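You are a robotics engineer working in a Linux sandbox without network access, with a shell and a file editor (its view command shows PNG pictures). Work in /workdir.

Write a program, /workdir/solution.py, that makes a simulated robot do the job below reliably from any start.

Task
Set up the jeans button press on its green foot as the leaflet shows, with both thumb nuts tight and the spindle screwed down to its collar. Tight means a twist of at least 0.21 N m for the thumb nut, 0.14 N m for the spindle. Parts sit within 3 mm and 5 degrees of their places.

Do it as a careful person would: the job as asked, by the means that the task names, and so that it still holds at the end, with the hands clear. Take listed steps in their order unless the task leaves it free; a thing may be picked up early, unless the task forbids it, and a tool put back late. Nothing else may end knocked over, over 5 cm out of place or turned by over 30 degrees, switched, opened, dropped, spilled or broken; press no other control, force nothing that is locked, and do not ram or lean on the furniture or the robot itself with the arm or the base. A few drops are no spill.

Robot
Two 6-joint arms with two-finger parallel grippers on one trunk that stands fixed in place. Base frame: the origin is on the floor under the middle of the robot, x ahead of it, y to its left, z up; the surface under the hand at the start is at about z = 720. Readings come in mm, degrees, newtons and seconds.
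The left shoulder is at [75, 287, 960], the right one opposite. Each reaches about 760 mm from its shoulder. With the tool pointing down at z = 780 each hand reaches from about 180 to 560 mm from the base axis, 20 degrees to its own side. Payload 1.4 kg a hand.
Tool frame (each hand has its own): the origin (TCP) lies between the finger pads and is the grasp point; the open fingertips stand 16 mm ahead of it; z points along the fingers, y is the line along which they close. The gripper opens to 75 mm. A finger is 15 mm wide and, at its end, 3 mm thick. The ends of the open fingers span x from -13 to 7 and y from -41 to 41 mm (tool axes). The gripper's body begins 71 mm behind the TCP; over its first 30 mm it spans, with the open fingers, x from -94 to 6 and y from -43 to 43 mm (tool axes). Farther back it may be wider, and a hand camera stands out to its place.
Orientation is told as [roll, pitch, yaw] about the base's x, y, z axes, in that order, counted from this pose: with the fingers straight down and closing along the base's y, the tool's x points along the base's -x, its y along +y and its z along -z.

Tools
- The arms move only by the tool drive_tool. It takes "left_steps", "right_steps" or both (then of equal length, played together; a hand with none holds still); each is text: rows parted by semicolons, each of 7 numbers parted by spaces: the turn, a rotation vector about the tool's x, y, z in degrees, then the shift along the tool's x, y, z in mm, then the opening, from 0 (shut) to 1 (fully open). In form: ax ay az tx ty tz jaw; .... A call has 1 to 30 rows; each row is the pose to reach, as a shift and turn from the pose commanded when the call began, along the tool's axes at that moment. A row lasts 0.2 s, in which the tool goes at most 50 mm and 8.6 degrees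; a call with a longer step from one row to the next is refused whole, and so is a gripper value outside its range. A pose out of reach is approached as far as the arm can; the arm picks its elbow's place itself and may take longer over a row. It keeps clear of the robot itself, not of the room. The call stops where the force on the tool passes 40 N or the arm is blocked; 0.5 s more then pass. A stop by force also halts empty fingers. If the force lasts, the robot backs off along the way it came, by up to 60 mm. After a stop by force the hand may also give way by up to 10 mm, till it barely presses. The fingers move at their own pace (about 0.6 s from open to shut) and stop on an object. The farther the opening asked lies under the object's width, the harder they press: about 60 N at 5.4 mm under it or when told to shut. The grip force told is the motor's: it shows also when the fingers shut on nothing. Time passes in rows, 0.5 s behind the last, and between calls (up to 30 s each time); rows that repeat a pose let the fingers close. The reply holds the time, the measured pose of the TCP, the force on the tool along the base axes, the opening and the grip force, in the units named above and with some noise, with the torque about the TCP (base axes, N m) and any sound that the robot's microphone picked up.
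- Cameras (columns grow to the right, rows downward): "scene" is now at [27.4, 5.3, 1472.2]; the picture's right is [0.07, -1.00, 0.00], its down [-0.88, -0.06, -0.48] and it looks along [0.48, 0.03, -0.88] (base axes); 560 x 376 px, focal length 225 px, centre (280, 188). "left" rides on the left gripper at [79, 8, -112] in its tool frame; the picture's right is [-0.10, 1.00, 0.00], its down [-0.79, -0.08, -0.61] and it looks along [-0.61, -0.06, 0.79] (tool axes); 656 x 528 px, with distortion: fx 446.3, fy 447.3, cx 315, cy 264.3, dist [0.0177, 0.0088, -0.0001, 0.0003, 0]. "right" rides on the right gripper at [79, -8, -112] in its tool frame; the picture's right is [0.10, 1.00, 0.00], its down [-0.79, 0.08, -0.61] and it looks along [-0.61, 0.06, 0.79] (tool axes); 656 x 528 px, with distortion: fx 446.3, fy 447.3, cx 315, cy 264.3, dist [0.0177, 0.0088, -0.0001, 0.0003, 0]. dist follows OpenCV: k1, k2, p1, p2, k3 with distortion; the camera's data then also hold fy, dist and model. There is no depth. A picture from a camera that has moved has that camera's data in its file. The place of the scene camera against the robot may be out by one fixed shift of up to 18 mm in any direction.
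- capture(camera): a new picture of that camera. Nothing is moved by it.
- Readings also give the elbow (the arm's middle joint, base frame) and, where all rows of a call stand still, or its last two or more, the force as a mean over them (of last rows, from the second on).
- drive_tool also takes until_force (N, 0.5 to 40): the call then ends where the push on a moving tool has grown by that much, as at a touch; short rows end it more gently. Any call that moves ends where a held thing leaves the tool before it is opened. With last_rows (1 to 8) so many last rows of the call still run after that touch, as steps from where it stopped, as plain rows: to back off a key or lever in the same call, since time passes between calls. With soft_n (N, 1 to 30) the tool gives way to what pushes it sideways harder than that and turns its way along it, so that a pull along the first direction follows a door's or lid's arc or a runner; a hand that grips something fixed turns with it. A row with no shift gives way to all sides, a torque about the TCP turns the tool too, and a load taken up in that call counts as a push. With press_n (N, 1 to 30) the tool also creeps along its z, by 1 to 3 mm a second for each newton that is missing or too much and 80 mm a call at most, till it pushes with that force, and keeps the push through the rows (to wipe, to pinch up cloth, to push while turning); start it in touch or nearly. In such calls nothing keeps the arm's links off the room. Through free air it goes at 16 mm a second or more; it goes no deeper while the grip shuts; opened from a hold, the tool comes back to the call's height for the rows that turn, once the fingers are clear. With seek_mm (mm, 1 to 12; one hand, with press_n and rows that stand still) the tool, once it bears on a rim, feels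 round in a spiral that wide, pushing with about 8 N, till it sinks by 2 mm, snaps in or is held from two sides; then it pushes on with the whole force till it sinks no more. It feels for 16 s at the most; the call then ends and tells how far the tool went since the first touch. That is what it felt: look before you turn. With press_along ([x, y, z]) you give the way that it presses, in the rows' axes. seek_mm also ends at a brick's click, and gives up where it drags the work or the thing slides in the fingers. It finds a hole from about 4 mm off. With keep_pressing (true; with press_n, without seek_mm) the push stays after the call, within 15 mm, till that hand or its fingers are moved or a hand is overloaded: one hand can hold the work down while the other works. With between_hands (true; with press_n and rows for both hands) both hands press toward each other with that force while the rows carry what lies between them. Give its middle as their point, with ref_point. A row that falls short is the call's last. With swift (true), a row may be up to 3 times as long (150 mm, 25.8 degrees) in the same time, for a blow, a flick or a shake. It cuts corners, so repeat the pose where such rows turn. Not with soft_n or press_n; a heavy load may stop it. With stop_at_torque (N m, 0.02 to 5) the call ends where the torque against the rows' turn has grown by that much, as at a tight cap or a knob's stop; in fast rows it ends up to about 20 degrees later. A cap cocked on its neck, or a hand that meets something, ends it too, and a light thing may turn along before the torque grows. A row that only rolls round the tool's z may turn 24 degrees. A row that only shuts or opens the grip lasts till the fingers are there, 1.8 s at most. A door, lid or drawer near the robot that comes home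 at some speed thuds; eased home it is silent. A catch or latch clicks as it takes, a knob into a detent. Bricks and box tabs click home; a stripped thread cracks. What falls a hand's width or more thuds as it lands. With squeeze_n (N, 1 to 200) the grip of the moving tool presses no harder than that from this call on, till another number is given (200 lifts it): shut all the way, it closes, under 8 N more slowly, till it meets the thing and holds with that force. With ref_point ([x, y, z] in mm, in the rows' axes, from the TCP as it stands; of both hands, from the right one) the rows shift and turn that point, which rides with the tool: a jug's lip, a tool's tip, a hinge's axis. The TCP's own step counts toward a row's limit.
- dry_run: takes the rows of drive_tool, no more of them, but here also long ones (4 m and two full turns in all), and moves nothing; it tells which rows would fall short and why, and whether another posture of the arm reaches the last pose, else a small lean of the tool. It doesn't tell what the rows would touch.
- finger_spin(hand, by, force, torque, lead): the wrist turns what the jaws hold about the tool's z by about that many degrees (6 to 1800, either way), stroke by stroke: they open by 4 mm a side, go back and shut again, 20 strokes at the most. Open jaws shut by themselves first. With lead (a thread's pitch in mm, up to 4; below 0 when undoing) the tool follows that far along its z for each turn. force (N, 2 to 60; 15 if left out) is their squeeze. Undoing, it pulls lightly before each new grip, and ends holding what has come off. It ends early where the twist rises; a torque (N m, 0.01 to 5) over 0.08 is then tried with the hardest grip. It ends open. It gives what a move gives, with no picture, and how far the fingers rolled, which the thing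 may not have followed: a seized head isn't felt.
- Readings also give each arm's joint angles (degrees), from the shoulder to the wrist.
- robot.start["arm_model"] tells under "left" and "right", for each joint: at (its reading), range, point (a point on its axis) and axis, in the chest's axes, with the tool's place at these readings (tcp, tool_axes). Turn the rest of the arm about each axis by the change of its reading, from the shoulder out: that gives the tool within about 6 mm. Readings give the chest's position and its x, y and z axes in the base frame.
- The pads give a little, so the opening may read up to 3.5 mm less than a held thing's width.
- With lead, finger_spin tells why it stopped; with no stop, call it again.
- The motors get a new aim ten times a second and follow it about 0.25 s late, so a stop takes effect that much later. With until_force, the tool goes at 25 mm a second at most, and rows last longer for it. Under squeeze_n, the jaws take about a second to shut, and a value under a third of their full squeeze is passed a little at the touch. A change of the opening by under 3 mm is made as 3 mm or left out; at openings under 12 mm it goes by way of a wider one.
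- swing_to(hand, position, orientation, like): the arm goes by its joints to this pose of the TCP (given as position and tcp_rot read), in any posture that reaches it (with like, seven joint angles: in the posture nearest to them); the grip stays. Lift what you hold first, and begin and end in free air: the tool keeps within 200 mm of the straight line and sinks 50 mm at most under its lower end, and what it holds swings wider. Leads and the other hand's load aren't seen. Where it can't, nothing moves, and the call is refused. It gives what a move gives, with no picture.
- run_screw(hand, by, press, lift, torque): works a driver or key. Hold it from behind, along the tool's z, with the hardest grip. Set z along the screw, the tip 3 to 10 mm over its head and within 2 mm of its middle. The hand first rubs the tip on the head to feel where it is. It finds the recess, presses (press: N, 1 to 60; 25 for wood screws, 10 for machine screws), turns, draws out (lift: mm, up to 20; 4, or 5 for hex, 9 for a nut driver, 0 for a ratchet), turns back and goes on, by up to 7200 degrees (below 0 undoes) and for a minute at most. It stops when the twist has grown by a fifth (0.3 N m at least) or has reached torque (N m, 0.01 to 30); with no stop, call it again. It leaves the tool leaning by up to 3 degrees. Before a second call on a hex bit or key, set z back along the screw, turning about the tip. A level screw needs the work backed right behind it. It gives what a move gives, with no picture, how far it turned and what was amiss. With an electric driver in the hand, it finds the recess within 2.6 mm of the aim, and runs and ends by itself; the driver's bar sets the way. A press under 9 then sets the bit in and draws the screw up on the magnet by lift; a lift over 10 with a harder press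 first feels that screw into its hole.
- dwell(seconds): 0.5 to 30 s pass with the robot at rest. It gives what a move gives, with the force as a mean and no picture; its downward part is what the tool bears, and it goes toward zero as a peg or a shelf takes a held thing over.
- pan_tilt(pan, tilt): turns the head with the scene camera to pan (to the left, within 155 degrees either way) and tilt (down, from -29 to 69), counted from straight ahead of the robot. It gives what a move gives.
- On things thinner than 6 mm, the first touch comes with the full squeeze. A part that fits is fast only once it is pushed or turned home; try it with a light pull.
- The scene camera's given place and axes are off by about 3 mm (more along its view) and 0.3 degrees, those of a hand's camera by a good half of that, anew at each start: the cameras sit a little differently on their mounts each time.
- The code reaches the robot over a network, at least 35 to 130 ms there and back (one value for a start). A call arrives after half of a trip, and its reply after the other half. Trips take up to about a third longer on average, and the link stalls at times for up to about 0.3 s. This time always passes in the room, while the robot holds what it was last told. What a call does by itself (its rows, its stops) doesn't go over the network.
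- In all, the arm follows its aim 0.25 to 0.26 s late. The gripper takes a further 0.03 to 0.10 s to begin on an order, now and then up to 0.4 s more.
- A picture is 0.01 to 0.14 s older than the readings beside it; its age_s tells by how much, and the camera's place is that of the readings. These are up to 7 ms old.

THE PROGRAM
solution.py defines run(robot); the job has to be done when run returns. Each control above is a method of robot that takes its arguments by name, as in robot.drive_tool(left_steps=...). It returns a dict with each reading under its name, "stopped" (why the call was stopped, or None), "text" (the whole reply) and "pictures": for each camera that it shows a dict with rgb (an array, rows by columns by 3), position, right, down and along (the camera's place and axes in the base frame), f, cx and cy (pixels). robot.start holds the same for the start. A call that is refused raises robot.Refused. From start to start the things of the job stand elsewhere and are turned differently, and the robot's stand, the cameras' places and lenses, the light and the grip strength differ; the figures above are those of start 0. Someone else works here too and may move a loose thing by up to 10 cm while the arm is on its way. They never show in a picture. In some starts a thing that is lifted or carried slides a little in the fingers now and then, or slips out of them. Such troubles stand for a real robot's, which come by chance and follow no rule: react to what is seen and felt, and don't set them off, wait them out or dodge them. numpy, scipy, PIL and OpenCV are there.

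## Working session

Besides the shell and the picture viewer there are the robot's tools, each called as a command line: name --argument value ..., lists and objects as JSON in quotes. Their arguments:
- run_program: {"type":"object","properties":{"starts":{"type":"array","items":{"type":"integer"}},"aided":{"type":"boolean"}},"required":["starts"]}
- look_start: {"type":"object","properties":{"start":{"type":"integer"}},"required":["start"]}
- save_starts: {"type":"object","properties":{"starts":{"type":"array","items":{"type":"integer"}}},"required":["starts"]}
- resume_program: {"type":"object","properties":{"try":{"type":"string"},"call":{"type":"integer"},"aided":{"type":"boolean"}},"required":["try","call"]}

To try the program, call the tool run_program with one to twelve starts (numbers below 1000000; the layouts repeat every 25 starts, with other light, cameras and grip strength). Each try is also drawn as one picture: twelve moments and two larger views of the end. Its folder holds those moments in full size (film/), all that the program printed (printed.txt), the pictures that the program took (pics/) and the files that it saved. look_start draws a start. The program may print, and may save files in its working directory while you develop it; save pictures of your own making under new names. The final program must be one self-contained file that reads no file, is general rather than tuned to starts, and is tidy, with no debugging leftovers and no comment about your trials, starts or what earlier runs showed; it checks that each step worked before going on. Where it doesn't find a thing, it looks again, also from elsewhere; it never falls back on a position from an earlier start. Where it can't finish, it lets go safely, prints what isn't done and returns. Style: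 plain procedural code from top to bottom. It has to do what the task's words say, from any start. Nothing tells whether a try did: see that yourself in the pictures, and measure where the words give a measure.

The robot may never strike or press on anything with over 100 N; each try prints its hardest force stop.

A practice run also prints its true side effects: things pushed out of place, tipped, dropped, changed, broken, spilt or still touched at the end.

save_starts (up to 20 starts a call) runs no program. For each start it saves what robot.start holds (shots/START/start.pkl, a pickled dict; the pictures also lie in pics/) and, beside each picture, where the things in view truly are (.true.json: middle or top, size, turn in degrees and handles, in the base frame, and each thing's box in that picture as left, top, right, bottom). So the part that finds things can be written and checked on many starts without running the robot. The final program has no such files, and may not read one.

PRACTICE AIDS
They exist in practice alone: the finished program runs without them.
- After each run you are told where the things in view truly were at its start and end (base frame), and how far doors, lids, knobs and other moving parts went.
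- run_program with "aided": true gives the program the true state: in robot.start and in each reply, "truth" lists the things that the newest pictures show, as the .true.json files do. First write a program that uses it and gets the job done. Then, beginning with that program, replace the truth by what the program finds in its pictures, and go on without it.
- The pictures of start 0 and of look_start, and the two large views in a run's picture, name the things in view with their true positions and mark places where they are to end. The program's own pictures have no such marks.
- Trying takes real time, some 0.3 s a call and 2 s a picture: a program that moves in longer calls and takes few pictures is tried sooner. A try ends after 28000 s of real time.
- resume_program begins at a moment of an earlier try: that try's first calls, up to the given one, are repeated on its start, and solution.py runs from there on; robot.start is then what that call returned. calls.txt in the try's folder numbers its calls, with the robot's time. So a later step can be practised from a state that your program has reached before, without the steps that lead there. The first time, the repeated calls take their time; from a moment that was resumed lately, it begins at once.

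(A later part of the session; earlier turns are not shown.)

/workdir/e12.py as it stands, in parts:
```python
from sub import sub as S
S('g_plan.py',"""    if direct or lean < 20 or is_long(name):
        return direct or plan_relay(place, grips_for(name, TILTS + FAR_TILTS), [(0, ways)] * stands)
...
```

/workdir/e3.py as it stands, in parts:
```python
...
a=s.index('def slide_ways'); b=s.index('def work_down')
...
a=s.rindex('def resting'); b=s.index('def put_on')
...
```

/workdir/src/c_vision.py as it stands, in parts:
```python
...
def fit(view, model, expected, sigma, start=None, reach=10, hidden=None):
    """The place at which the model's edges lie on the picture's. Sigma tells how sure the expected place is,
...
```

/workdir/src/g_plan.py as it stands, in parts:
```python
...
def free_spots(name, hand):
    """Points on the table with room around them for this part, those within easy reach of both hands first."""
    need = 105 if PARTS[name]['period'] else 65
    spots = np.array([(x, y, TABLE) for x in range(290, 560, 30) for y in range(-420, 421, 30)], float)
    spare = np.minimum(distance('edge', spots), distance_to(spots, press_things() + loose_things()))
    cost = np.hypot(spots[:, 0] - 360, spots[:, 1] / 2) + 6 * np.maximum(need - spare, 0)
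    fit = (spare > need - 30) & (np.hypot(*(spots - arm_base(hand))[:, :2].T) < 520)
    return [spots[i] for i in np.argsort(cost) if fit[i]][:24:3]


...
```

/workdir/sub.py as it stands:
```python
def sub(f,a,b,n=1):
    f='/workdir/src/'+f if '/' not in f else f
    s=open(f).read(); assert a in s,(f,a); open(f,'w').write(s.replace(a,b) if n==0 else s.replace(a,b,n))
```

```bash
cd /workdir && python3 - <<'EOF'
from sub import sub
sub('g_plan.py',"    fit = (spare > need","    suits = (spare > need")
sub('g_plan.py',"if fit[i]][:24:3]","if suits[i]][:24:3]")
EOF
python3 build.py final && python3 lint.py
```

```text
2147 lines
unused top ['run']
long [] blank3 False
['adrift', 'astray', 'bias', 'clouds', 'command', 'distance', 'errors', 'fitted', 'foot', 'foot views', 'gap', 'head', 'head shift', 'last', 'load', 'loose', 'lost', 'mount', 'nearer', 'plan', 'reply', 'robot', 'strain', 'taken', 'tried']
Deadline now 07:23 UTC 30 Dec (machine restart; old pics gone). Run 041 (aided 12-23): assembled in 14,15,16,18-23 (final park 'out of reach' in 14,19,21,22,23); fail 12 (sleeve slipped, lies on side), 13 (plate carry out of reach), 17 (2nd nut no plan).
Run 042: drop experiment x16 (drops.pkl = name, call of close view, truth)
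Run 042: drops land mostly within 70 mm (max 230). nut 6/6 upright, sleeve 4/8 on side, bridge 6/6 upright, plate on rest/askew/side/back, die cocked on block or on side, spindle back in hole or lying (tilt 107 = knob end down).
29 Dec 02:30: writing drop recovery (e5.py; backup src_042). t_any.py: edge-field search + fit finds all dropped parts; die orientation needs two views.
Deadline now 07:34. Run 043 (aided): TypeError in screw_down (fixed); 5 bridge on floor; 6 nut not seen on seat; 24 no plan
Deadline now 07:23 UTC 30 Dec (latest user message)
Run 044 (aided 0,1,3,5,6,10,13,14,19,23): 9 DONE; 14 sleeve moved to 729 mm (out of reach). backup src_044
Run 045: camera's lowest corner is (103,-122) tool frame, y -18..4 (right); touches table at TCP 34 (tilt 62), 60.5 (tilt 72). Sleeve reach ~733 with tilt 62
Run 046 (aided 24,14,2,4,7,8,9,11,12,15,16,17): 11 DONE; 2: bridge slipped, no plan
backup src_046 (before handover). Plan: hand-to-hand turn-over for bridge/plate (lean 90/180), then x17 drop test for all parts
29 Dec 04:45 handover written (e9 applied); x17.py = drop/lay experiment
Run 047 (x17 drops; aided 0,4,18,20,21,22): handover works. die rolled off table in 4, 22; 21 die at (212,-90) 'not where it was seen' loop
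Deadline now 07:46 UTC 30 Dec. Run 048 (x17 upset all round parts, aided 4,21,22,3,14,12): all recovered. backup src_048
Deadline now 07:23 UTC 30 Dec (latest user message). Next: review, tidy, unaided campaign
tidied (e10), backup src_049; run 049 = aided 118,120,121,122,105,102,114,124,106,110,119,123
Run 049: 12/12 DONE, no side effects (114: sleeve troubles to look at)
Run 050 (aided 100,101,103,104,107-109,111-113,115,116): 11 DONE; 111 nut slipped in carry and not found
```

```bash
cd /workdir; grep -n "truth\|#D\|say(\|open(" solution.py | head; python3 -c "import ast;ast.parse(open('solution.py').read())" && cp solution.py final_051.py
```

```text
(no output)
```

run_program --starts '[200,201,202,203,204,205,206,207,208,209,210,211]'

```text
start 200: the program ran to its end; ended at 1212 s after 739 calls; force stops 0; side effects: none; picture: runs/051_start200/film.png
truly, at the start (base frame, mm): cup die middle [437.0, -98.0, 756.0], turned -97.0 degrees; punch plate middle [431.0, 342.0, 743.0], turned -79.0 degrees; bridge middle [257.0, 10.0, 733.0], turned 108.0 degrees; spring sleeve middle [541.0, 149.0, 738.0], turned 28.0 degrees; spring sleeve middle [396.0, 216.0, 738.0], turned -64.0 degrees; thumb nut middle [375.0, -266.0, 728.0], turned -21.0 degrees; thumb nut middle [299.0, -253.0, 728.0], turned 111.0 degrees; spindle middle [426.0, -183.0, 765.0], turned -97.0 degrees; die block middle [431.0, -143.0, 738.0], turned -97.0 degrees; plate rest middle [431.0, 342.0, 731.0], turned -79.0 degrees; scrap tray middle [417.0, -425.0, 737.0], turned -90.0 degrees
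truly, at the end (base frame, mm): cup die middle [417.0, 50.0, 742.0], turned -130.0 degrees; punch plate middle [416.0, 50.0, 779.0], turned 90.0 degrees; bridge middle [417.0, 50.0, 825.0], turned 90.0 degrees; spring sleeve middle [417.0, 102.0, 760.0], turned -84.0 degrees; thumb nut middle [417.0, -2.0, 838.0], turned 66.0 degrees; thumb nut middle [417.0, 102.0, 838.0], turned -144.0 degrees; spindle middle [417.0, 50.0, 835.0], turned -80.0 degrees; plate rest middle [431.0, 342.0, 731.0], turned -79.0 degrees; scrap tray middle [417.0, -425.0, 737.0], turned -90.0 degrees; clamp nut middle [407.0, -650.0, 869.0], turned -90.0 degrees; grader lid middle [407.0, -650.0, 844.0], turned -90.0 degrees; die block middle [430.0, -143.0, 738.0], turned -97.0 degrees; red sieve middle [407.0, -650.0, 822.0], turned -90.0 degrees; cracked sieve middle [407.0, -650.0, 801.0], turned -90.0 degrees
The press is set up.

start 201: the program ran to its end; ended at 1673 s after 992 calls; force stops 0; side effects: none; picture: runs/051_start201/film.png
truly, at the start (base frame, mm): cup die middle [566.0, -103.0, 756.0], turned -106.0 degrees; punch plate middle [549.0, 328.0, 743.0], turned -84.0 degrees; bridge middle [343.0, 193.0, 733.0], turned 101.0 degrees; spring sleeve middle [374.0, 60.0, 738.0], turned -5.0 degrees; thumb nut middle [379.0, -48.0, 728.0], turned -180.0 degrees; thumb nut middle [561.0, 151.0, 728.0], turned 73.0 degrees; spindle middle [542.0, -184.0, 765.0], turned -106.0 degrees; die block middle [554.0, -146.0, 738.0], turned -106.0 degrees; plate rest middle [549.0, 328.0, 731.0], turned -84.0 degrees
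truly, at the end (base frame, mm): cup die middle [467.0, 100.0, 742.0], turned -72.0 degrees; punch plate middle [467.0, 100.0, 779.0], turned -90.0 degrees; bridge middle [467.0, 101.0, 825.0], turned 90.0 degrees; spring sleeve middle [467.0, 152.0, 760.0], turned 124.0 degrees; spring sleeve middle [467.0, 47.0, 760.0], turned -13.0 degrees; thumb nut middle [467.0, 48.0, 838.0], turned -120.0 degrees; thumb nut middle [467.0, 152.0, 838.0], turned -54.0 degrees; spindle middle [467.0, 101.0, 835.0], turned -78.0 degrees; clamp nut middle [457.0, -600.0, 869.0], turned -90.0 degrees; grader lid middle [457.0, -600.0, 844.0], turned -90.0 degrees; scrap tray middle [467.0, -375.0, 737.0], turned -90.0 degrees; red sieve middle [457.0, -600.0, 822.0], turned -90.0 degrees; cracked sieve middle [457.0, -600.0, 801.0], turned -90.0 degrees; plate rest middle [547.0, 394.0, 731.0], turned -86.0 degrees; blue sieve middle [457.0, -600.0, 780.0], turned -90.0 degrees
The bridge: it is not where it was seen.
The nut: the left hand was stopped: stopped in row 6 (left hand): the held thing left the tool; the commanded pose is now the measured one.
The nut: it is not in the fingers.
The nut: the left hand was stopped: stopped in row 3 (left hand): the held thing left the tool; the commanded pose is now the measured one.
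The spindle: the right hand was stopped: stopped in row 7 (right hand): the held thing left the tool; the commanded pose is now the measured one.
The press is set up.

start 202: the program ran to its end; ended at 1233 s after 743 calls; force stops 0; side effects: none; picture: runs/051_start202/film.png
truly, at the start (base frame, mm): cup die middle [496.0, -81.0, 756.0], turned -109.0 degrees; punch plate middle [455.0, 237.0, 743.0], turned -74.0 degrees; bridge middle [558.0, 76.0, 733.0], turned -12.0 degrees; spring sleeve middle [263.0, 108.0, 738.0], turned 20.0 degrees; spring sleeve middle [462.0, 346.0, 738.0], turned -69.0 degrees; thumb nut middle [353.0, -103.0, 728.0], turned 59.0 degrees; thumb nut middle [340.0, -181.0, 728.0], turned 149.0 degrees; spindle middle [468.0, -161.0, 765.0], turned -109.0 degrees; plate rest middle [455.0, 237.0, 731.0], turned -74.0 degrees; die block middle [481.0, -123.0, 738.0], turned -109.0 degrees
truly, at the end (base frame, mm): cup die middle [417.0, 50.0, 742.0], turned -140.0 degrees; punch plate middle [418.0, 50.0, 779.0], turned -90.0 degrees; bridge middle [417.0, 49.0, 825.0], turned -90.0 degrees; spring sleeve middle [417.0, 101.0, 760.0], turned 1.0 degrees; spring sleeve middle [417.0, -2.0, 760.0], turned -118.0 degrees; thumb nut middle [417.0, 102.0, 838.0], turned 122.0 degrees; thumb nut middle [417.0, -2.0, 838.0], turned 162.0 degrees; spindle middle [417.0, 49.0, 835.0], turned -79.0 degrees; scrap tray middle [417.0, -425.0, 737.0], turned -90.0 degrees; clamp nut middle [407.0, -650.0, 869.0], turned -90.0 degrees; plate rest middle [455.0, 237.0, 731.0], turned -74.0 degrees; grader lid middle [407.0, -650.0, 844.0], turned -90.0 degrees; red sieve middle [407.0, -650.0, 822.0], turned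 -90.0 degrees; cracked sieve middle [407.0, -650.0, 801.0], turned -90.0 degrees
The press is set up.

start 203: the program ran to its end; ended at 1302 s after 773 calls; force stops 0; side effects: none; picture: runs/051_start203/film.png
truly, at the start (base frame, mm): cup die middle [541.0, -169.0, 756.0], turned -78.0 degrees; punch plate middle [575.0, 249.0, 743.0], turned -82.0 degrees; bridge middle [446.0, 279.0, 733.0], turned -40.0 degrees; spring sleeve middle [683.0, 282.0, 738.0], turned 0.0 degrees; spring sleeve middle [432.0, 173.0, 738.0], turned -99.0 degrees; thumb nut middle [626.0, 65.0, 728.0], turned 127.0 degrees; thumb nut middle [450.0, 87.0, 728.0], turned -9.0 degrees; spindle middle [559.0, -253.0, 765.0], turned -78.0 degrees; plate rest middle [575.0, 249.0, 731.0], turned -82.0 degrees; die block middle [550.0, -213.0, 738.0], turned -78.0 degrees
truly, at the end (base frame, mm): cup die middle [517.0, 50.0, 742.0], turned -90.0 degrees; punch plate middle [517.0, 50.0, 779.0], turned -90.0 degrees; bridge middle [517.0, 50.0, 825.0], turned -90.0 degrees; spring sleeve middle [517.0, -2.0, 760.0], turned -109.0 degrees; thumb nut middle [517.0, 102.0, 838.0], turned -171.0 degrees; thumb nut middle [517.0, -2.0, 838.0], turned 68.0 degrees; spindle middle [517.0, 50.0, 835.0], turned -19.0 degrees; scrap tray middle [517.0, -425.0, 737.0], turned -90.0 degrees; die block middle [548.0, -213.0, 738.0], turned -77.0 degrees; grader lid middle [507.0, -650.0, 844.0], turned -90.0 degrees
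The press is set up.

start 204: the program ran to its end; ended at 1221 s after 756 calls; force stops 0; side effects: none; picture: runs/051_start204/film.png
truly, at the start (base frame, mm): cup die middle [447.0, -45.0, 756.0], turned -81.0 degrees; punch plate middle [529.0, 301.0, 743.0], turned -112.0 degrees; bridge middle [345.0, 65.0, 733.0], turned 79.0 degrees; spring sleeve middle [603.0, 116.0, 738.0], turned 54.0 degrees; spring sleeve middle [416.0, 252.0, 738.0], turned 68.0 degrees; thumb nut middle [614.0, -49.0, 728.0], turned 97.0 degrees; thumb nut middle [347.0, -177.0, 728.0], turned 14.0 degrees; spindle middle [460.0, -129.0, 765.0], turned -81.0 degrees; clamp nut middle [457.0, -550.0, 869.0], turned -90.0 degrees; grader lid middle [457.0, -550.0, 844.0], turned -90.0 degrees; red sieve middle [457.0, -550.0, 822.0], turned -90.0 degrees; cracked sieve middle [457.0, -550.0, 801.0], turned -90.0 degrees; blue sieve middle [457.0, -550.0, 780.0], turned -90.0 degrees; green sieve middle [457.0, -550.0, 759.0], turned -90.0 degrees; grader base middle [457.0, -550.0, 795.0], turned -90.0 degrees; plate rest middle [529.0, 301.0, 731.0], turned -112.0 degrees
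truly, at the end (base frame, mm): cup die middle [467.0, 150.0, 742.0], turned -40.0 degrees; punch plate middle [467.0, 150.0, 779.0], turned 90.0 degrees; bridge middle [467.0, 149.0, 825.0], turned 90.0 degrees; spring sleeve middle [467.0, 202.0, 760.0], turned 50.0 degrees; spring sleeve middle [468.0, 98.0, 760.0], turned 48.0 degrees; thumb nut middle [467.0, 202.0, 838.0], turned 177.0 degrees; thumb nut middle [467.0, 98.0, 838.0], turned 105.0 degrees; spindle middle [467.0, 149.0, 835.0], turned -78.0 degrees; clamp nut middle [457.0, -550.0, 869.0], turned -90.0 degrees; grader lid middle [457.0, -550.0, 844.0], turned -90.0 degrees; red sieve middle [457.0, -550.0, 822.0], turned -90.0 degrees; cracked sieve middle [457.0, -550.0, 801.0], turned -90.0 degrees; scrap tray middle [467.0, -325.0, 737.0], turned -90.0 degrees; blue sieve middle [457.0, -550.0, 780.0], turned -90.0 degrees; plate rest middle [529.0, 301.0, 731.0], turned -112.0 degrees; green sieve middle [457.0, -550.0, 759.0], turned -90.0 degrees
The press is set up.

start 205: the program ran to its end; ended at 1345 s after 825 calls; force stops 0; side effects: none; picture: runs/051_start205/film.png
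truly, at the start (base frame, mm): cup die middle [541.0, -212.0, 756.0], turned -140.0 degrees; punch plate middle [659.0, 85.0, 743.0], turned -136.0 degrees; bridge middle [624.0, -86.0, 733.0], turned 100.0 degrees; spring sleeve middle [281.0, -52.0, 738.0], turned -177.0 degrees; spring sleeve middle [521.0, 145.0, 738.0], turned 57.0 degrees; thumb nut middle [440.0, 38.0, 728.0], turned 11.0 degrees; thumb nut middle [346.0, 5.0, 728.0], turned 6.0 degrees; spindle middle [476.0, -266.0, 765.0], turned -140.0 degrees; die block middle [507.0, -240.0, 738.0], turned -140.0 degrees; scrap tray middle [136.0, -383.0, 737.0], turned -135.0 degrees; plate rest middle [659.0, 85.0, 731.0], turned -136.0 degrees
truly, at the end (base frame, mm): cup die middle [472.0, -47.0, 742.0], turned 155.0 degrees; punch plate middle [472.0, -47.0, 779.0], turned -135.0 degrees; bridge middle [472.0, -48.0, 825.0], turned -135.0 degrees; spring sleeve middle [508.0, -10.0, 760.0], turned -143.0 degrees; spring sleeve middle [434.0, -84.0, 760.0], turned 27.0 degrees; thumb nut middle [435.0, -84.0, 838.0], turned 35.0 degrees; thumb nut middle [508.0, -11.0, 838.0], turned 8.0 degrees; spindle middle [472.0, -48.0, 835.0], turned -85.0 degrees; scrap tray middle [136.0, -383.0, 737.0], turned -135.0 degrees; die block middle [505.0, -240.0, 738.0], turned -140.0 degrees
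The press is set up.

start 206: the program ran to its end; ended at 1353 s after 799 calls; force stops 0; side effects: none; picture: runs/051_start206/film.png
truly, at the start (base frame, mm): cup die middle [519.0, -196.0, 756.0], turned -78.0 degrees; punch plate middle [690.0, 261.0, 743.0], turned -89.0 degrees; bridge middle [463.0, 402.0, 733.0], turned -80.0 degrees; spring sleeve middle [423.0, 282.0, 738.0], turned -63.0 degrees; spring sleeve middle [410.0, 22.0, 738.0], turned 10.0 degrees; thumb nut middle [412.0, 149.0, 728.0], turned -139.0 degrees; thumb nut middle [649.0, 21.0, 728.0], turned -150.0 degrees; spindle middle [536.0, -279.0, 765.0], turned -78.0 degrees; die block middle [528.0, -240.0, 738.0], turned -78.0 degrees
truly, at the end (base frame, mm): cup die middle [517.0, 50.0, 742.0], turned -33.0 degrees; punch plate middle [517.0, 50.0, 779.0], turned -90.0 degrees; bridge middle [517.0, 50.0, 825.0], turned 91.0 degrees; spring sleeve middle [517.0, -2.0, 760.0], turned -93.0 degrees; spring sleeve middle [517.0, 101.0, 760.0], turned 30.0 degrees; thumb nut middle [517.0, -2.0, 838.0], turned -104.0 degrees; thumb nut middle [517.0, 102.0, 838.0], turned -73.0 degrees; spindle middle [517.0, 50.0, 835.0], turned -20.0 degrees; clamp nut middle [507.0, -650.0, 869.0], turned -90.0 degrees; scrap tray middle [517.0, -425.0, 737.0], turned -90.0 degrees; die block middle [528.0, -239.0, 738.0], turned -79.0 degrees; grader lid middle [507.0, -650.0, 844.0], turned -90.0 degrees
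The bridge: the left hand was stopped: stopped in row 19 (left hand): the held thing left the tool; the commanded pose is now the measured one.
The spindle: the right hand was stopped: stopped in row 5 (right hand): the held thing left the tool; the commanded pose is now the measured one.
The press is set up.

start 207: the program ran to its end; ended at 1201 s after 752 calls; force stops 0; side effects: none; picture: runs/051_start207/film.png
truly, at the start (base frame, mm): cup die middle [542.0, -54.0, 756.0], turned -111.0 degrees; punch plate middle [448.0, 249.0, 743.0], turned -70.0 degrees; bridge middle [296.0, 318.0, 733.0], turned 114.0 degrees; spring sleeve middle [491.0, 357.0, 738.0], turned -73.0 degrees; spring sleeve middle [527.0, 167.0, 738.0], turned -37.0 degrees; thumb nut middle [412.0, -292.0, 728.0], turned -154.0 degrees; thumb nut middle [517.0, 57.0, 728.0], turned -39.0 degrees; spindle middle [511.0, -133.0, 765.0], turned -111.0 degrees; plate rest middle [448.0, 249.0, 731.0], turned -70.0 degrees; die block middle [525.0, -96.0, 738.0], turned -111.0 degrees
truly, at the end (base frame, mm): punch plate middle [417.0, 49.0, 779.0], turned -90.0 degrees; bridge middle [417.0, 49.0, 825.0], turned 90.0 degrees; spring sleeve middle [417.0, -2.0, 760.0], turned -123.0 degrees; spring sleeve middle [417.0, 102.0, 760.0], turned -48.0 degrees; thumb nut middle [417.0, -2.0, 838.0], turned -104.0 degrees; thumb nut middle [417.0, 102.0, 838.0], turned 31.0 degrees; spindle middle [417.0, 49.0, 835.0], turned -80.0 degrees; scrap tray middle [417.0, -425.0, 737.0], turned -90.0 degrees; clamp nut middle [407.0, -650.0, 869.0], turned -90.0 degrees; plate rest middle [448.0, 248.0, 731.0], turned -70.0 degrees; grader lid middle [407.0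, -650.0, 844.0], turned -90.0 degrees; red sieve middle [407.0, -650.0, 822.0], turned -90.0 degrees; cracked sieve middle [407.0, -650.0, 801.0], turned -90.0 degrees
The press is set up.

start 208: the program ran to its end; ended at 1575 s after 956 calls; force stops 0; side effects: none; picture: runs/051_start208/film.png
truly, at the start (base frame, mm): cup die middle [403.0, -144.0, 756.0], turned -119.0 degrees; punch plate middle [489.0, 301.0, 743.0], turned -120.0 degrees; bridge middle [512.0, 112.0, 733.0], turned -107.0 degrees; spring sleeve middle [352.0, 328.0, 738.0], turned -127.0 degrees; spring sleeve middle [571.0, 9.0, 738.0], turned 59.0 degrees; thumb nut middle [316.0, 112.0, 728.0], turned 86.0 degrees; thumb nut middle [552.0, -96.0, 728.0], turned -178.0 degrees; spindle middle [363.0, -219.0, 765.0], turned -119.0 degrees; die block middle [382.0, -184.0, 738.0], turned -119.0 degrees; plate rest middle [489.0, 301.0, 731.0], turned -120.0 degrees; scrap tray middle [417.0, -425.0, 737.0], turned -90.0 degrees
truly, at the end (base frame, mm): cup die middle [417.0, 50.0, 742.0], turned -70.0 degrees; punch plate middle [417.0, 50.0, 779.0], turned 90.0 degrees; bridge middle [417.0, 49.0, 825.0], turned -90.0 degrees; spring sleeve middle [417.0, 102.0, 760.0], turned 84.0 degrees; thumb nut middle [417.0, -2.0, 838.0], turned 89.0 degrees; thumb nut middle [417.0, 102.0, 838.0], turned -98.0 degrees; spindle middle [417.0, 49.0, 835.0], turned -80.0 degrees; clamp nut middle [407.0, -650.0, 869.0], turned -90.0 degrees; scrap tray middle [417.0, -425.0, 737.0], turned -90.0 degrees; die block middle [382.0, -184.0, 738.0], turned -119.0 degrees; plate rest middle [489.0, 301.0, 731.0], turned -120.0 degrees; grader lid middle [407.0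, -650.0, 844.0], turned -90.0 degrees; red sieve middle [407.0, -650.0, 822.0], turned -90.0 degrees; cracked sieve middle [407.0, -650.0, 801.0], turned -90.0 degrees
The bridge: the left hand was stopped: stopped in row 5 (left hand): the held thing left the tool; the commanded pose is now the measured one.
The bridge: it does not go into its place.
The bridge: the right hand was stopped: stopped in row 5 (right hand): the held thing left the tool; the commanded pose is now the measured one.
The nut: it is not where it was seen.
The press is set up.

start 209: the program ran to its end; ended at 1188 s after 747 calls; force stops 0; side effects: none; picture: runs/051_start209/film.png
truly, at the start (base frame, mm): cup die middle [452.0, -185.0, 756.0], turned -64.0 degrees; punch plate middle [545.0, 285.0, 743.0], turned -78.0 degrees; bridge middle [427.0, 284.0, 733.0], turned 101.0 degrees; spring sleeve middle [387.0, 176.0, 738.0], turned 168.0 degrees; spring sleeve middle [430.0, 88.0, 738.0], turned -33.0 degrees; thumb nut middle [660.0, 60.0, 728.0], turned 2.0 degrees; thumb nut middle [402.0, -104.0, 728.0], turned -100.0 degrees; spindle middle [489.0, -261.0, 765.0], turned -64.0 degrees; die block middle [472.0, -225.0, 738.0], turned -64.0 degrees
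truly, at the end (base frame, mm): cup die middle [518.0, 50.0, 742.0], turned -11.0 degrees; punch plate middle [518.0, 50.0, 779.0], turned -90.0 degrees; bridge middle [517.0, 50.0, 825.0], turned 90.0 degrees; spring sleeve middle [517.0, -2.0, 760.0], turned -33.0 degrees; thumb nut middle [517.0, 102.0, 838.0], turned 68.0 degrees; thumb nut middle [517.0, -2.0, 838.0], turned -76.0 degrees; spindle middle [517.0, 50.0, 835.0], turned -20.0 degrees; die block middle [469.0, -223.0, 738.0], turned -64.0 degrees; scrap tray middle [517.0, -425.0, 737.0], turned -90.0 degrees; plate rest middle [544.0, 285.0, 731.0], turned -78.0 degrees; grader lid middle [507.0, -650.0, 844.0], turned -90.0 degrees
The bridge: it is not where it was seen.
The press is set up.

start 210: the program ran to its end; ended at 1668 s after 991 calls; force stops 0; side effects: none; picture: runs/051_start210/film.png
truly, at the start (base frame, mm): cup die middle [477.0, -129.0, 756.0], turned -62.0 degrees; punch plate middle [663.0, 233.0, 743.0], turned -73.0 degrees; bridge middle [406.0, 205.0, 733.0], turned 104.0 degrees; spring sleeve middle [440.0, 6.0, 738.0], turned -71.0 degrees; spring sleeve middle [522.0, 267.0, 738.0], turned -87.0 degrees; thumb nut middle [613.0, -82.0, 728.0], turned -149.0 degrees; thumb nut middle [560.0, -292.0, 728.0], turned 20.0 degrees; spindle middle [517.0, -204.0, 765.0], turned -62.0 degrees; grader lid middle [507.0, -650.0, 844.0], turned -90.0 degrees; red sieve middle [507.0, -650.0, 822.0], turned -90.0 degrees; cracked sieve middle [507.0, -650.0, 801.0], turned -90.0 degrees; scrap tray middle [517.0, -425.0, 737.0], turned -90.0 degrees; blue sieve middle [507.0, -650.0, 780.0], turned -90.0 degrees; green sieve middle [507.0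, -650.0, 759.0], turned -90.0 degrees; grader base middle [507.0, -650.0, 795.0], turned -90.0 degrees; die block middle [498.0, -169.0, 738.0], turned -62.0 degrees
truly, at the end (base frame, mm): cup die middle [517.0, 50.0, 742.0], turned -21.0 degrees; punch plate middle [517.0, 50.0, 779.0], turned -90.0 degrees; bridge middle [517.0, 49.0, 825.0], turned 90.0 degrees; spring sleeve middle [517.0, -2.0, 760.0], turned 4.0 degrees; thumb nut middle [517.0, 102.0, 838.0], turned -106.0 degrees; thumb nut middle [517.0, -2.0, 838.0], turned 85.0 degrees; spindle middle [517.0, 49.0, 835.0], turned -20.0 degrees; clamp nut middle [507.0, -650.0, 869.0], turned -90.0 degrees; scrap tray middle [517.0, -425.0, 737.0], turned -90.0 degrees; die block middle [496.0, -168.0, 738.0], turned -62.0 degrees
The sleeve: the right hand was stopped: stopped in row 5 (right hand): the held thing left the tool; the commanded pose is now the measured one.
The sleeve: the left hand was stopped: stopped in row 8 (left hand): the held thing left the tool; the commanded pose is now the measured one.
The press is set up.

start 211: the program ran to its end; ended at 1250 s after 751 calls; force stops 0; side effects: none; picture: runs/051_start211/film.png
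truly, at the start (base frame, mm): cup die middle [617.0, -48.0, 756.0], turned -102.0 degrees; punch plate middle [508.0, 297.0, 743.0], turned -82.0 degrees; bridge middle [499.0, 466.0, 733.0], turned 142.0 degrees; spring sleeve middle [383.0, 277.0, 738.0], turned 153.0 degrees; spring sleeve middle [406.0, 341.0, 738.0], turned 178.0 degrees; thumb nut middle [427.0, -7.0, 728.0], turned -168.0 degrees; thumb nut middle [391.0, -126.0, 728.0], turned 149.0 degrees; spindle middle [600.0, -131.0, 765.0], turned -102.0 degrees; grader lid middle [507.0, -600.0, 844.0], turned -90.0 degrees; plate rest middle [508.0, 297.0, 731.0], turned -82.0 degrees; red sieve middle [507.0, -600.0, 822.0], turned -90.0 degrees; scrap tray middle [517.0, -375.0, 737.0], turned -90.0 degrees; cracked sieve middle [507.0, -600.0, 801.0], turned -90.0 degrees; blue sieve middle [507.0, -600.0, 780.0], turned -90.0 degrees; green sieve middle [507.0, -600.0, 759.0], turned -90.0 degrees; grader base middle [507.0, -600.0, 795.0], turned -90.0 degrees
truly, at the end (base frame, mm): cup die middle [517.0, 100.0, 742.0], turned -79.0 degrees; punch plate middle [517.0, 99.0, 779.0], turned -90.0 degrees; bridge middle [517.0, 99.0, 825.0], turned 90.0 degrees; spring sleeve middle [517.0, 48.0, 760.0], turned 137.0 degrees; thumb nut middle [517.0, 48.0, 838.0], turned -117.0 degrees; thumb nut middle [517.0, 152.0, 838.0], turned -149.0 degrees; spindle middle [517.0, 99.0, 835.0], turned -80.0 degrees; clamp nut middle [507.0, -600.0, 869.0], turned -90.0 degrees; grader lid middle [507.0, -600.0, 844.0], turned -90.0 degrees; scrap tray middle [517.0, -375.0, 737.0], turned -90.0 degrees; plate rest middle [507.0, 297.0, 731.0], turned -82.0 degrees; red sieve middle [507.0, -600.0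, 822.0], turned -90.0 degrees; cracked sieve middle [507.0, -600.0, 801.0], turned -90.0 degrees
The press is set up.
```

```bash
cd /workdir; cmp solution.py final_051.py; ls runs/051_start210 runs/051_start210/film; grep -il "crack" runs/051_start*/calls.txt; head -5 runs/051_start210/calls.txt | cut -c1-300
```

```text
runs/051_start210:
calls.txt
film
film.png
pics
printed.txt
solution.py

runs/051_start210/film:
00_0s.png
01_46s.png
02_123s.png
03_180s.png
04_269s.png
05_476s.png
06_571s.png
07_755s.png
08_921s.png
09_1133s.png
10_1545s.png
11_1668s.png
1 0.8 s swing_to
2 3.3 s drive_tool
3 4.1 s swing_to
4 6.0 s drive_tool
5 7.2 s pan_tilt
```

View /workdir/runs/051_start210/film.png

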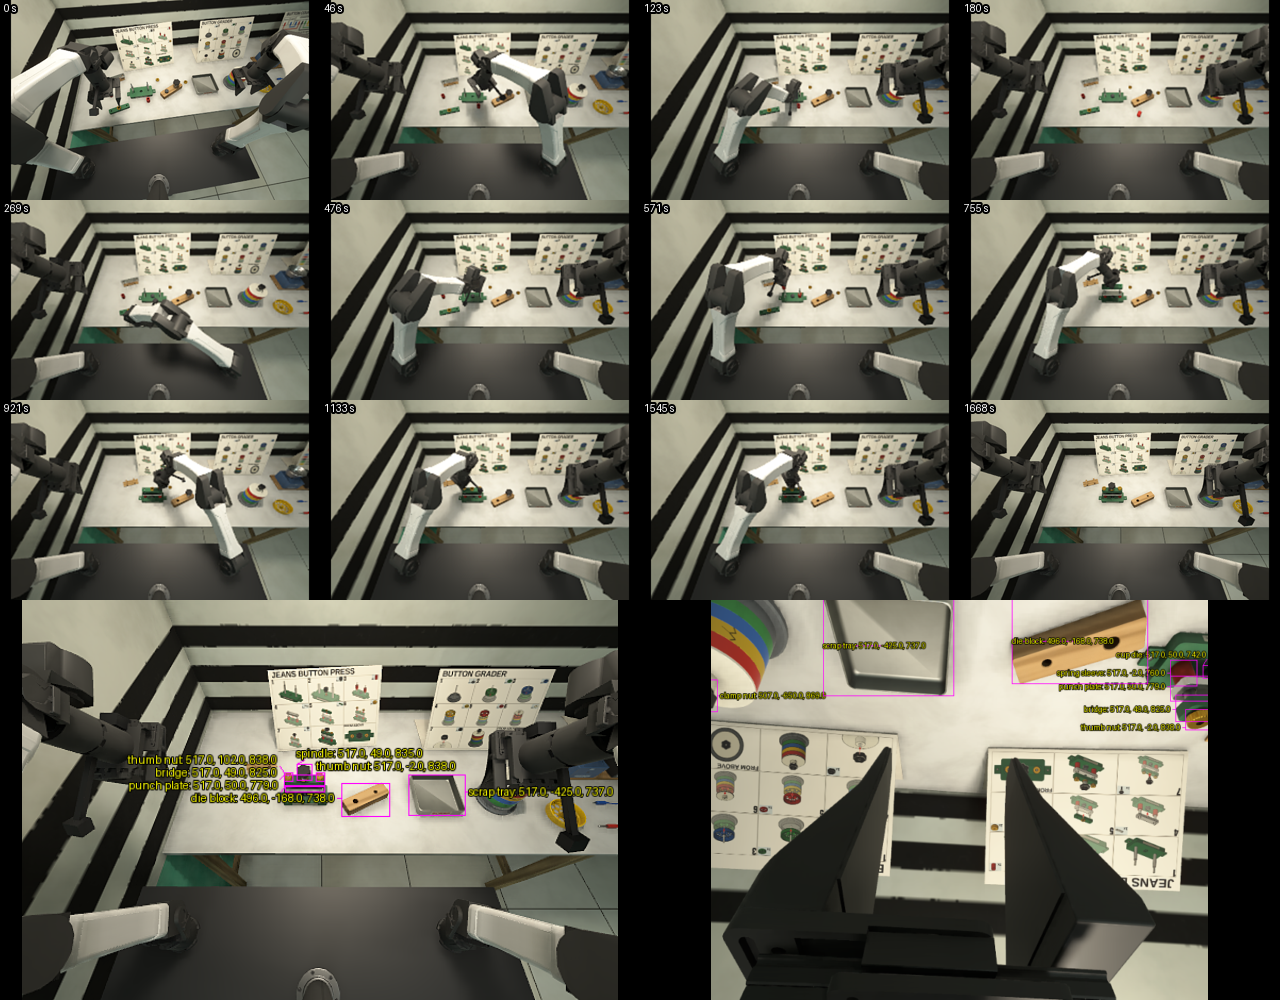

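```bash
cd /workdir && ls runs/051_start210/pics | tail -8; ls runs/051_start210/pics | wc -l; cat show.py; grep -c . runs/051_start2*/calls.txt
```

```text
943_left.json
943_left.png
958_left.json
958_left.png
974_left.json
974_left.png
996_left.json
996_left.png
314
from dev import *
import sys,glob,os
def load(run):
    d=glob.glob('/workdir/runs/'+run+'*')[0] if not os.path.isdir('/workdir/runs/'+run) else '/workdir/runs/'+run
    L=pickle.load(open(d+'/log.pkl','rb'))
    fs=sorted([f for f in glob.glob(d+'/pics/*.png') if not os.path.basename(f).startswith('000_')],key=lambda f:int(os.path.basename(f).split('_')[0]))
    for v,f in zip(L['views'],fs[-len(L['views']):]): v['file']=f
    return d,L
def get(d,v):
    f=v['file']
    V=prepare(dict(v['raw'],rgb=cv2.imread(f)[:,:,::-1])); V['camera']=v['camera']; V['tool']=v['tool']; V['drawn']=v['drawn']
    V['hidden']=np.unpackbits(np.frombuffer(zlib.decompress(v['hidden']),np.uint8) if isinstance(v['hidden'],bytes) else v['hidden'])[:V['hidden'].size].reshape(V['hidden'].shape); return V
if __name__=='__main__':
    d,L=load(sys.argv[1]); ims=[]
    for c in sys.argv[2:]:
        v=min(L['views'],key=lambda v:abs(v['call']-int(c))); im=drawn(get(d,v))
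        im=im[110:528,70:590].copy() if v['hand']!='scene' else cv2.resize(im[::-1,::-1],(520,418))
        cv2.putText(im,str(v['call']),(5,20),0,0.7,(0,0,255),2); ims.append(im)
    n=3 if len(ims)>4 or len(ims)==3 else 2
    while len(ims)%n: ims.append(ims[0]*0)
    cv2.imwrite('/workdir/v/a.png',np.vstack([np.hstack(ims[i:i+n]) for i in range(0,len(ims),n)]))
runs/051_start200/calls.txt:739
runs/051_start201/calls.txt:992
runs/051_start202/calls.txt:743
runs/051_start203/calls.txt:773
runs/051_start204/calls.txt:756
runs/051_start205/calls.txt:825
runs/051_start206/calls.txt:799
runs/051_start207/calls.txt:752
runs/051_start208/calls.txt:956
runs/051_start209/calls.txt:747
runs/051_start210/calls.txt:991
runs/051_start211/calls.txt:751
```

```bash
cd /workdir && cat > endsheet.py <<'EOF'
"""Contact sheet: for each start, the picture of the press taken from the lowest angle after the bridge is on."""
import sys,glob,os,json,cv2,numpy as np
run=sys.argv[1]; ims=[]
for d in sorted(glob.glob('runs/%s_start*'%run)):
    fs=sorted([f for f in glob.glob(d+'/pics/*.png') if 'scene' not in f],key=lambda f:int(os.path.basename(f).split('_')[0]))
    f=fs[-1]
    im=cv2.imread(f)[::-1,::-1][0:420,70:590].copy()
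    im=cv2.resize(im,(390,315))
    cv2.putText(im,d[-3:]+' '+os.path.basename(f),(5,20),0,0.6,(0,0,255),2); ims.append(im)
while len(ims)%4: ims.append(ims[0]*0)
cv2.imwrite('v/a.png',np.vstack([np.hstack(ims[i:i+4]) for i in range(0,len(ims),4)]))
EOF
python3 endsheet.py 051
```

```text
(no output)
```

View /workdir/v/a.png

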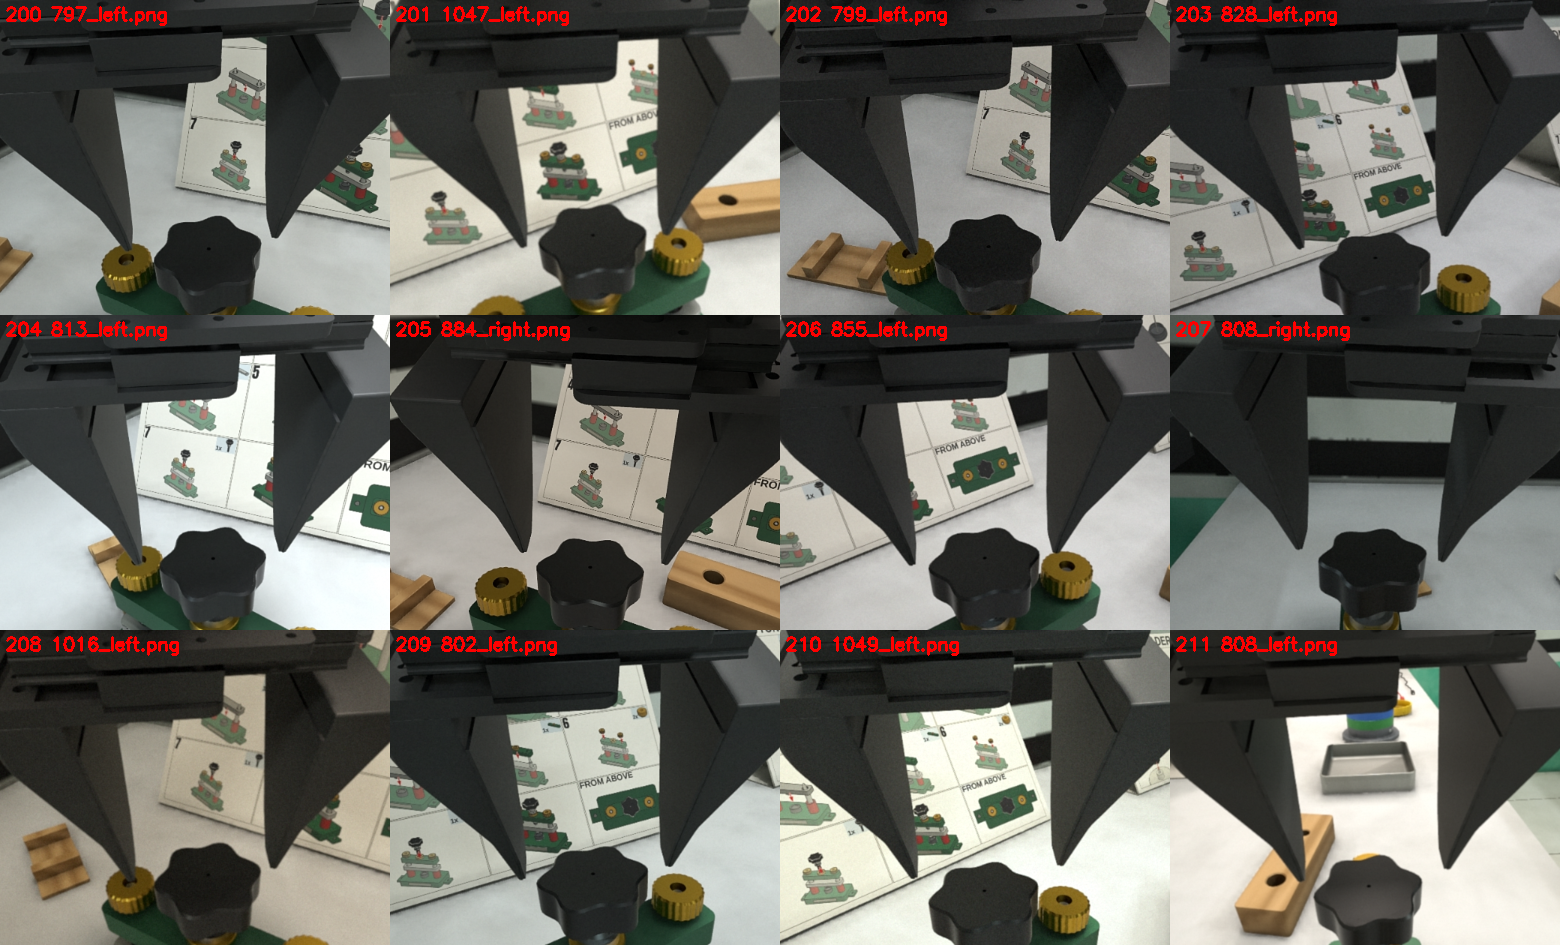

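```bash
cd /workdir && cat > endsheet.py <<'EOF'
"""Contact sheet: for each start, a late hand picture with two large red blobs (the sleeves on the press)."""
import sys,glob,os,json,cv2,numpy as np
run=sys.argv[1]; ims=[]
for d in sorted(glob.glob('runs/%s_start*'%run)):
    fs=sorted([f for f in glob.glob(d+'/pics/*.png') if 'scene' not in f],key=lambda f:int(os.path.basename(f).split('_')[0]))
    best=(0,fs[-1])
    for k,f in enumerate(fs):
        im=cv2.imread(f).astype(int); b,g,r=im[...,0],im[...,1],im[...,2]
        m=((r>1.9*g)&(r>1.9*b)&(r>45)).astype(np.uint8)
        n,l,st,c=cv2.connectedComponentsWithStats(m)
        a=np.sort(st[1:,4])[::-1]
        green=((g>1.4*r)&(g>1.05*b)&(g>25)).sum()
        if len(a)>1 and green>6000 and a[1]>best[0]: best=(a[1],f)
    f=best[1]
    im=cv2.resize(cv2.imread(f)[::-1,::-1][130:],(390,237))
    cv2.putText(im,d[-3:]+' '+os.path.basename(f),(5,20),0,0.6,(0,0,255),2); ims.append(im)
while len(ims)%4: ims.append(ims[0]*0)
cv2.imwrite('v/a.png',np.vstack([np.hstack(ims[i:i+4]) for i in range(0,len(ims),4)]))
EOF
python3 endsheet.py 051
```

```text
(no output)
```

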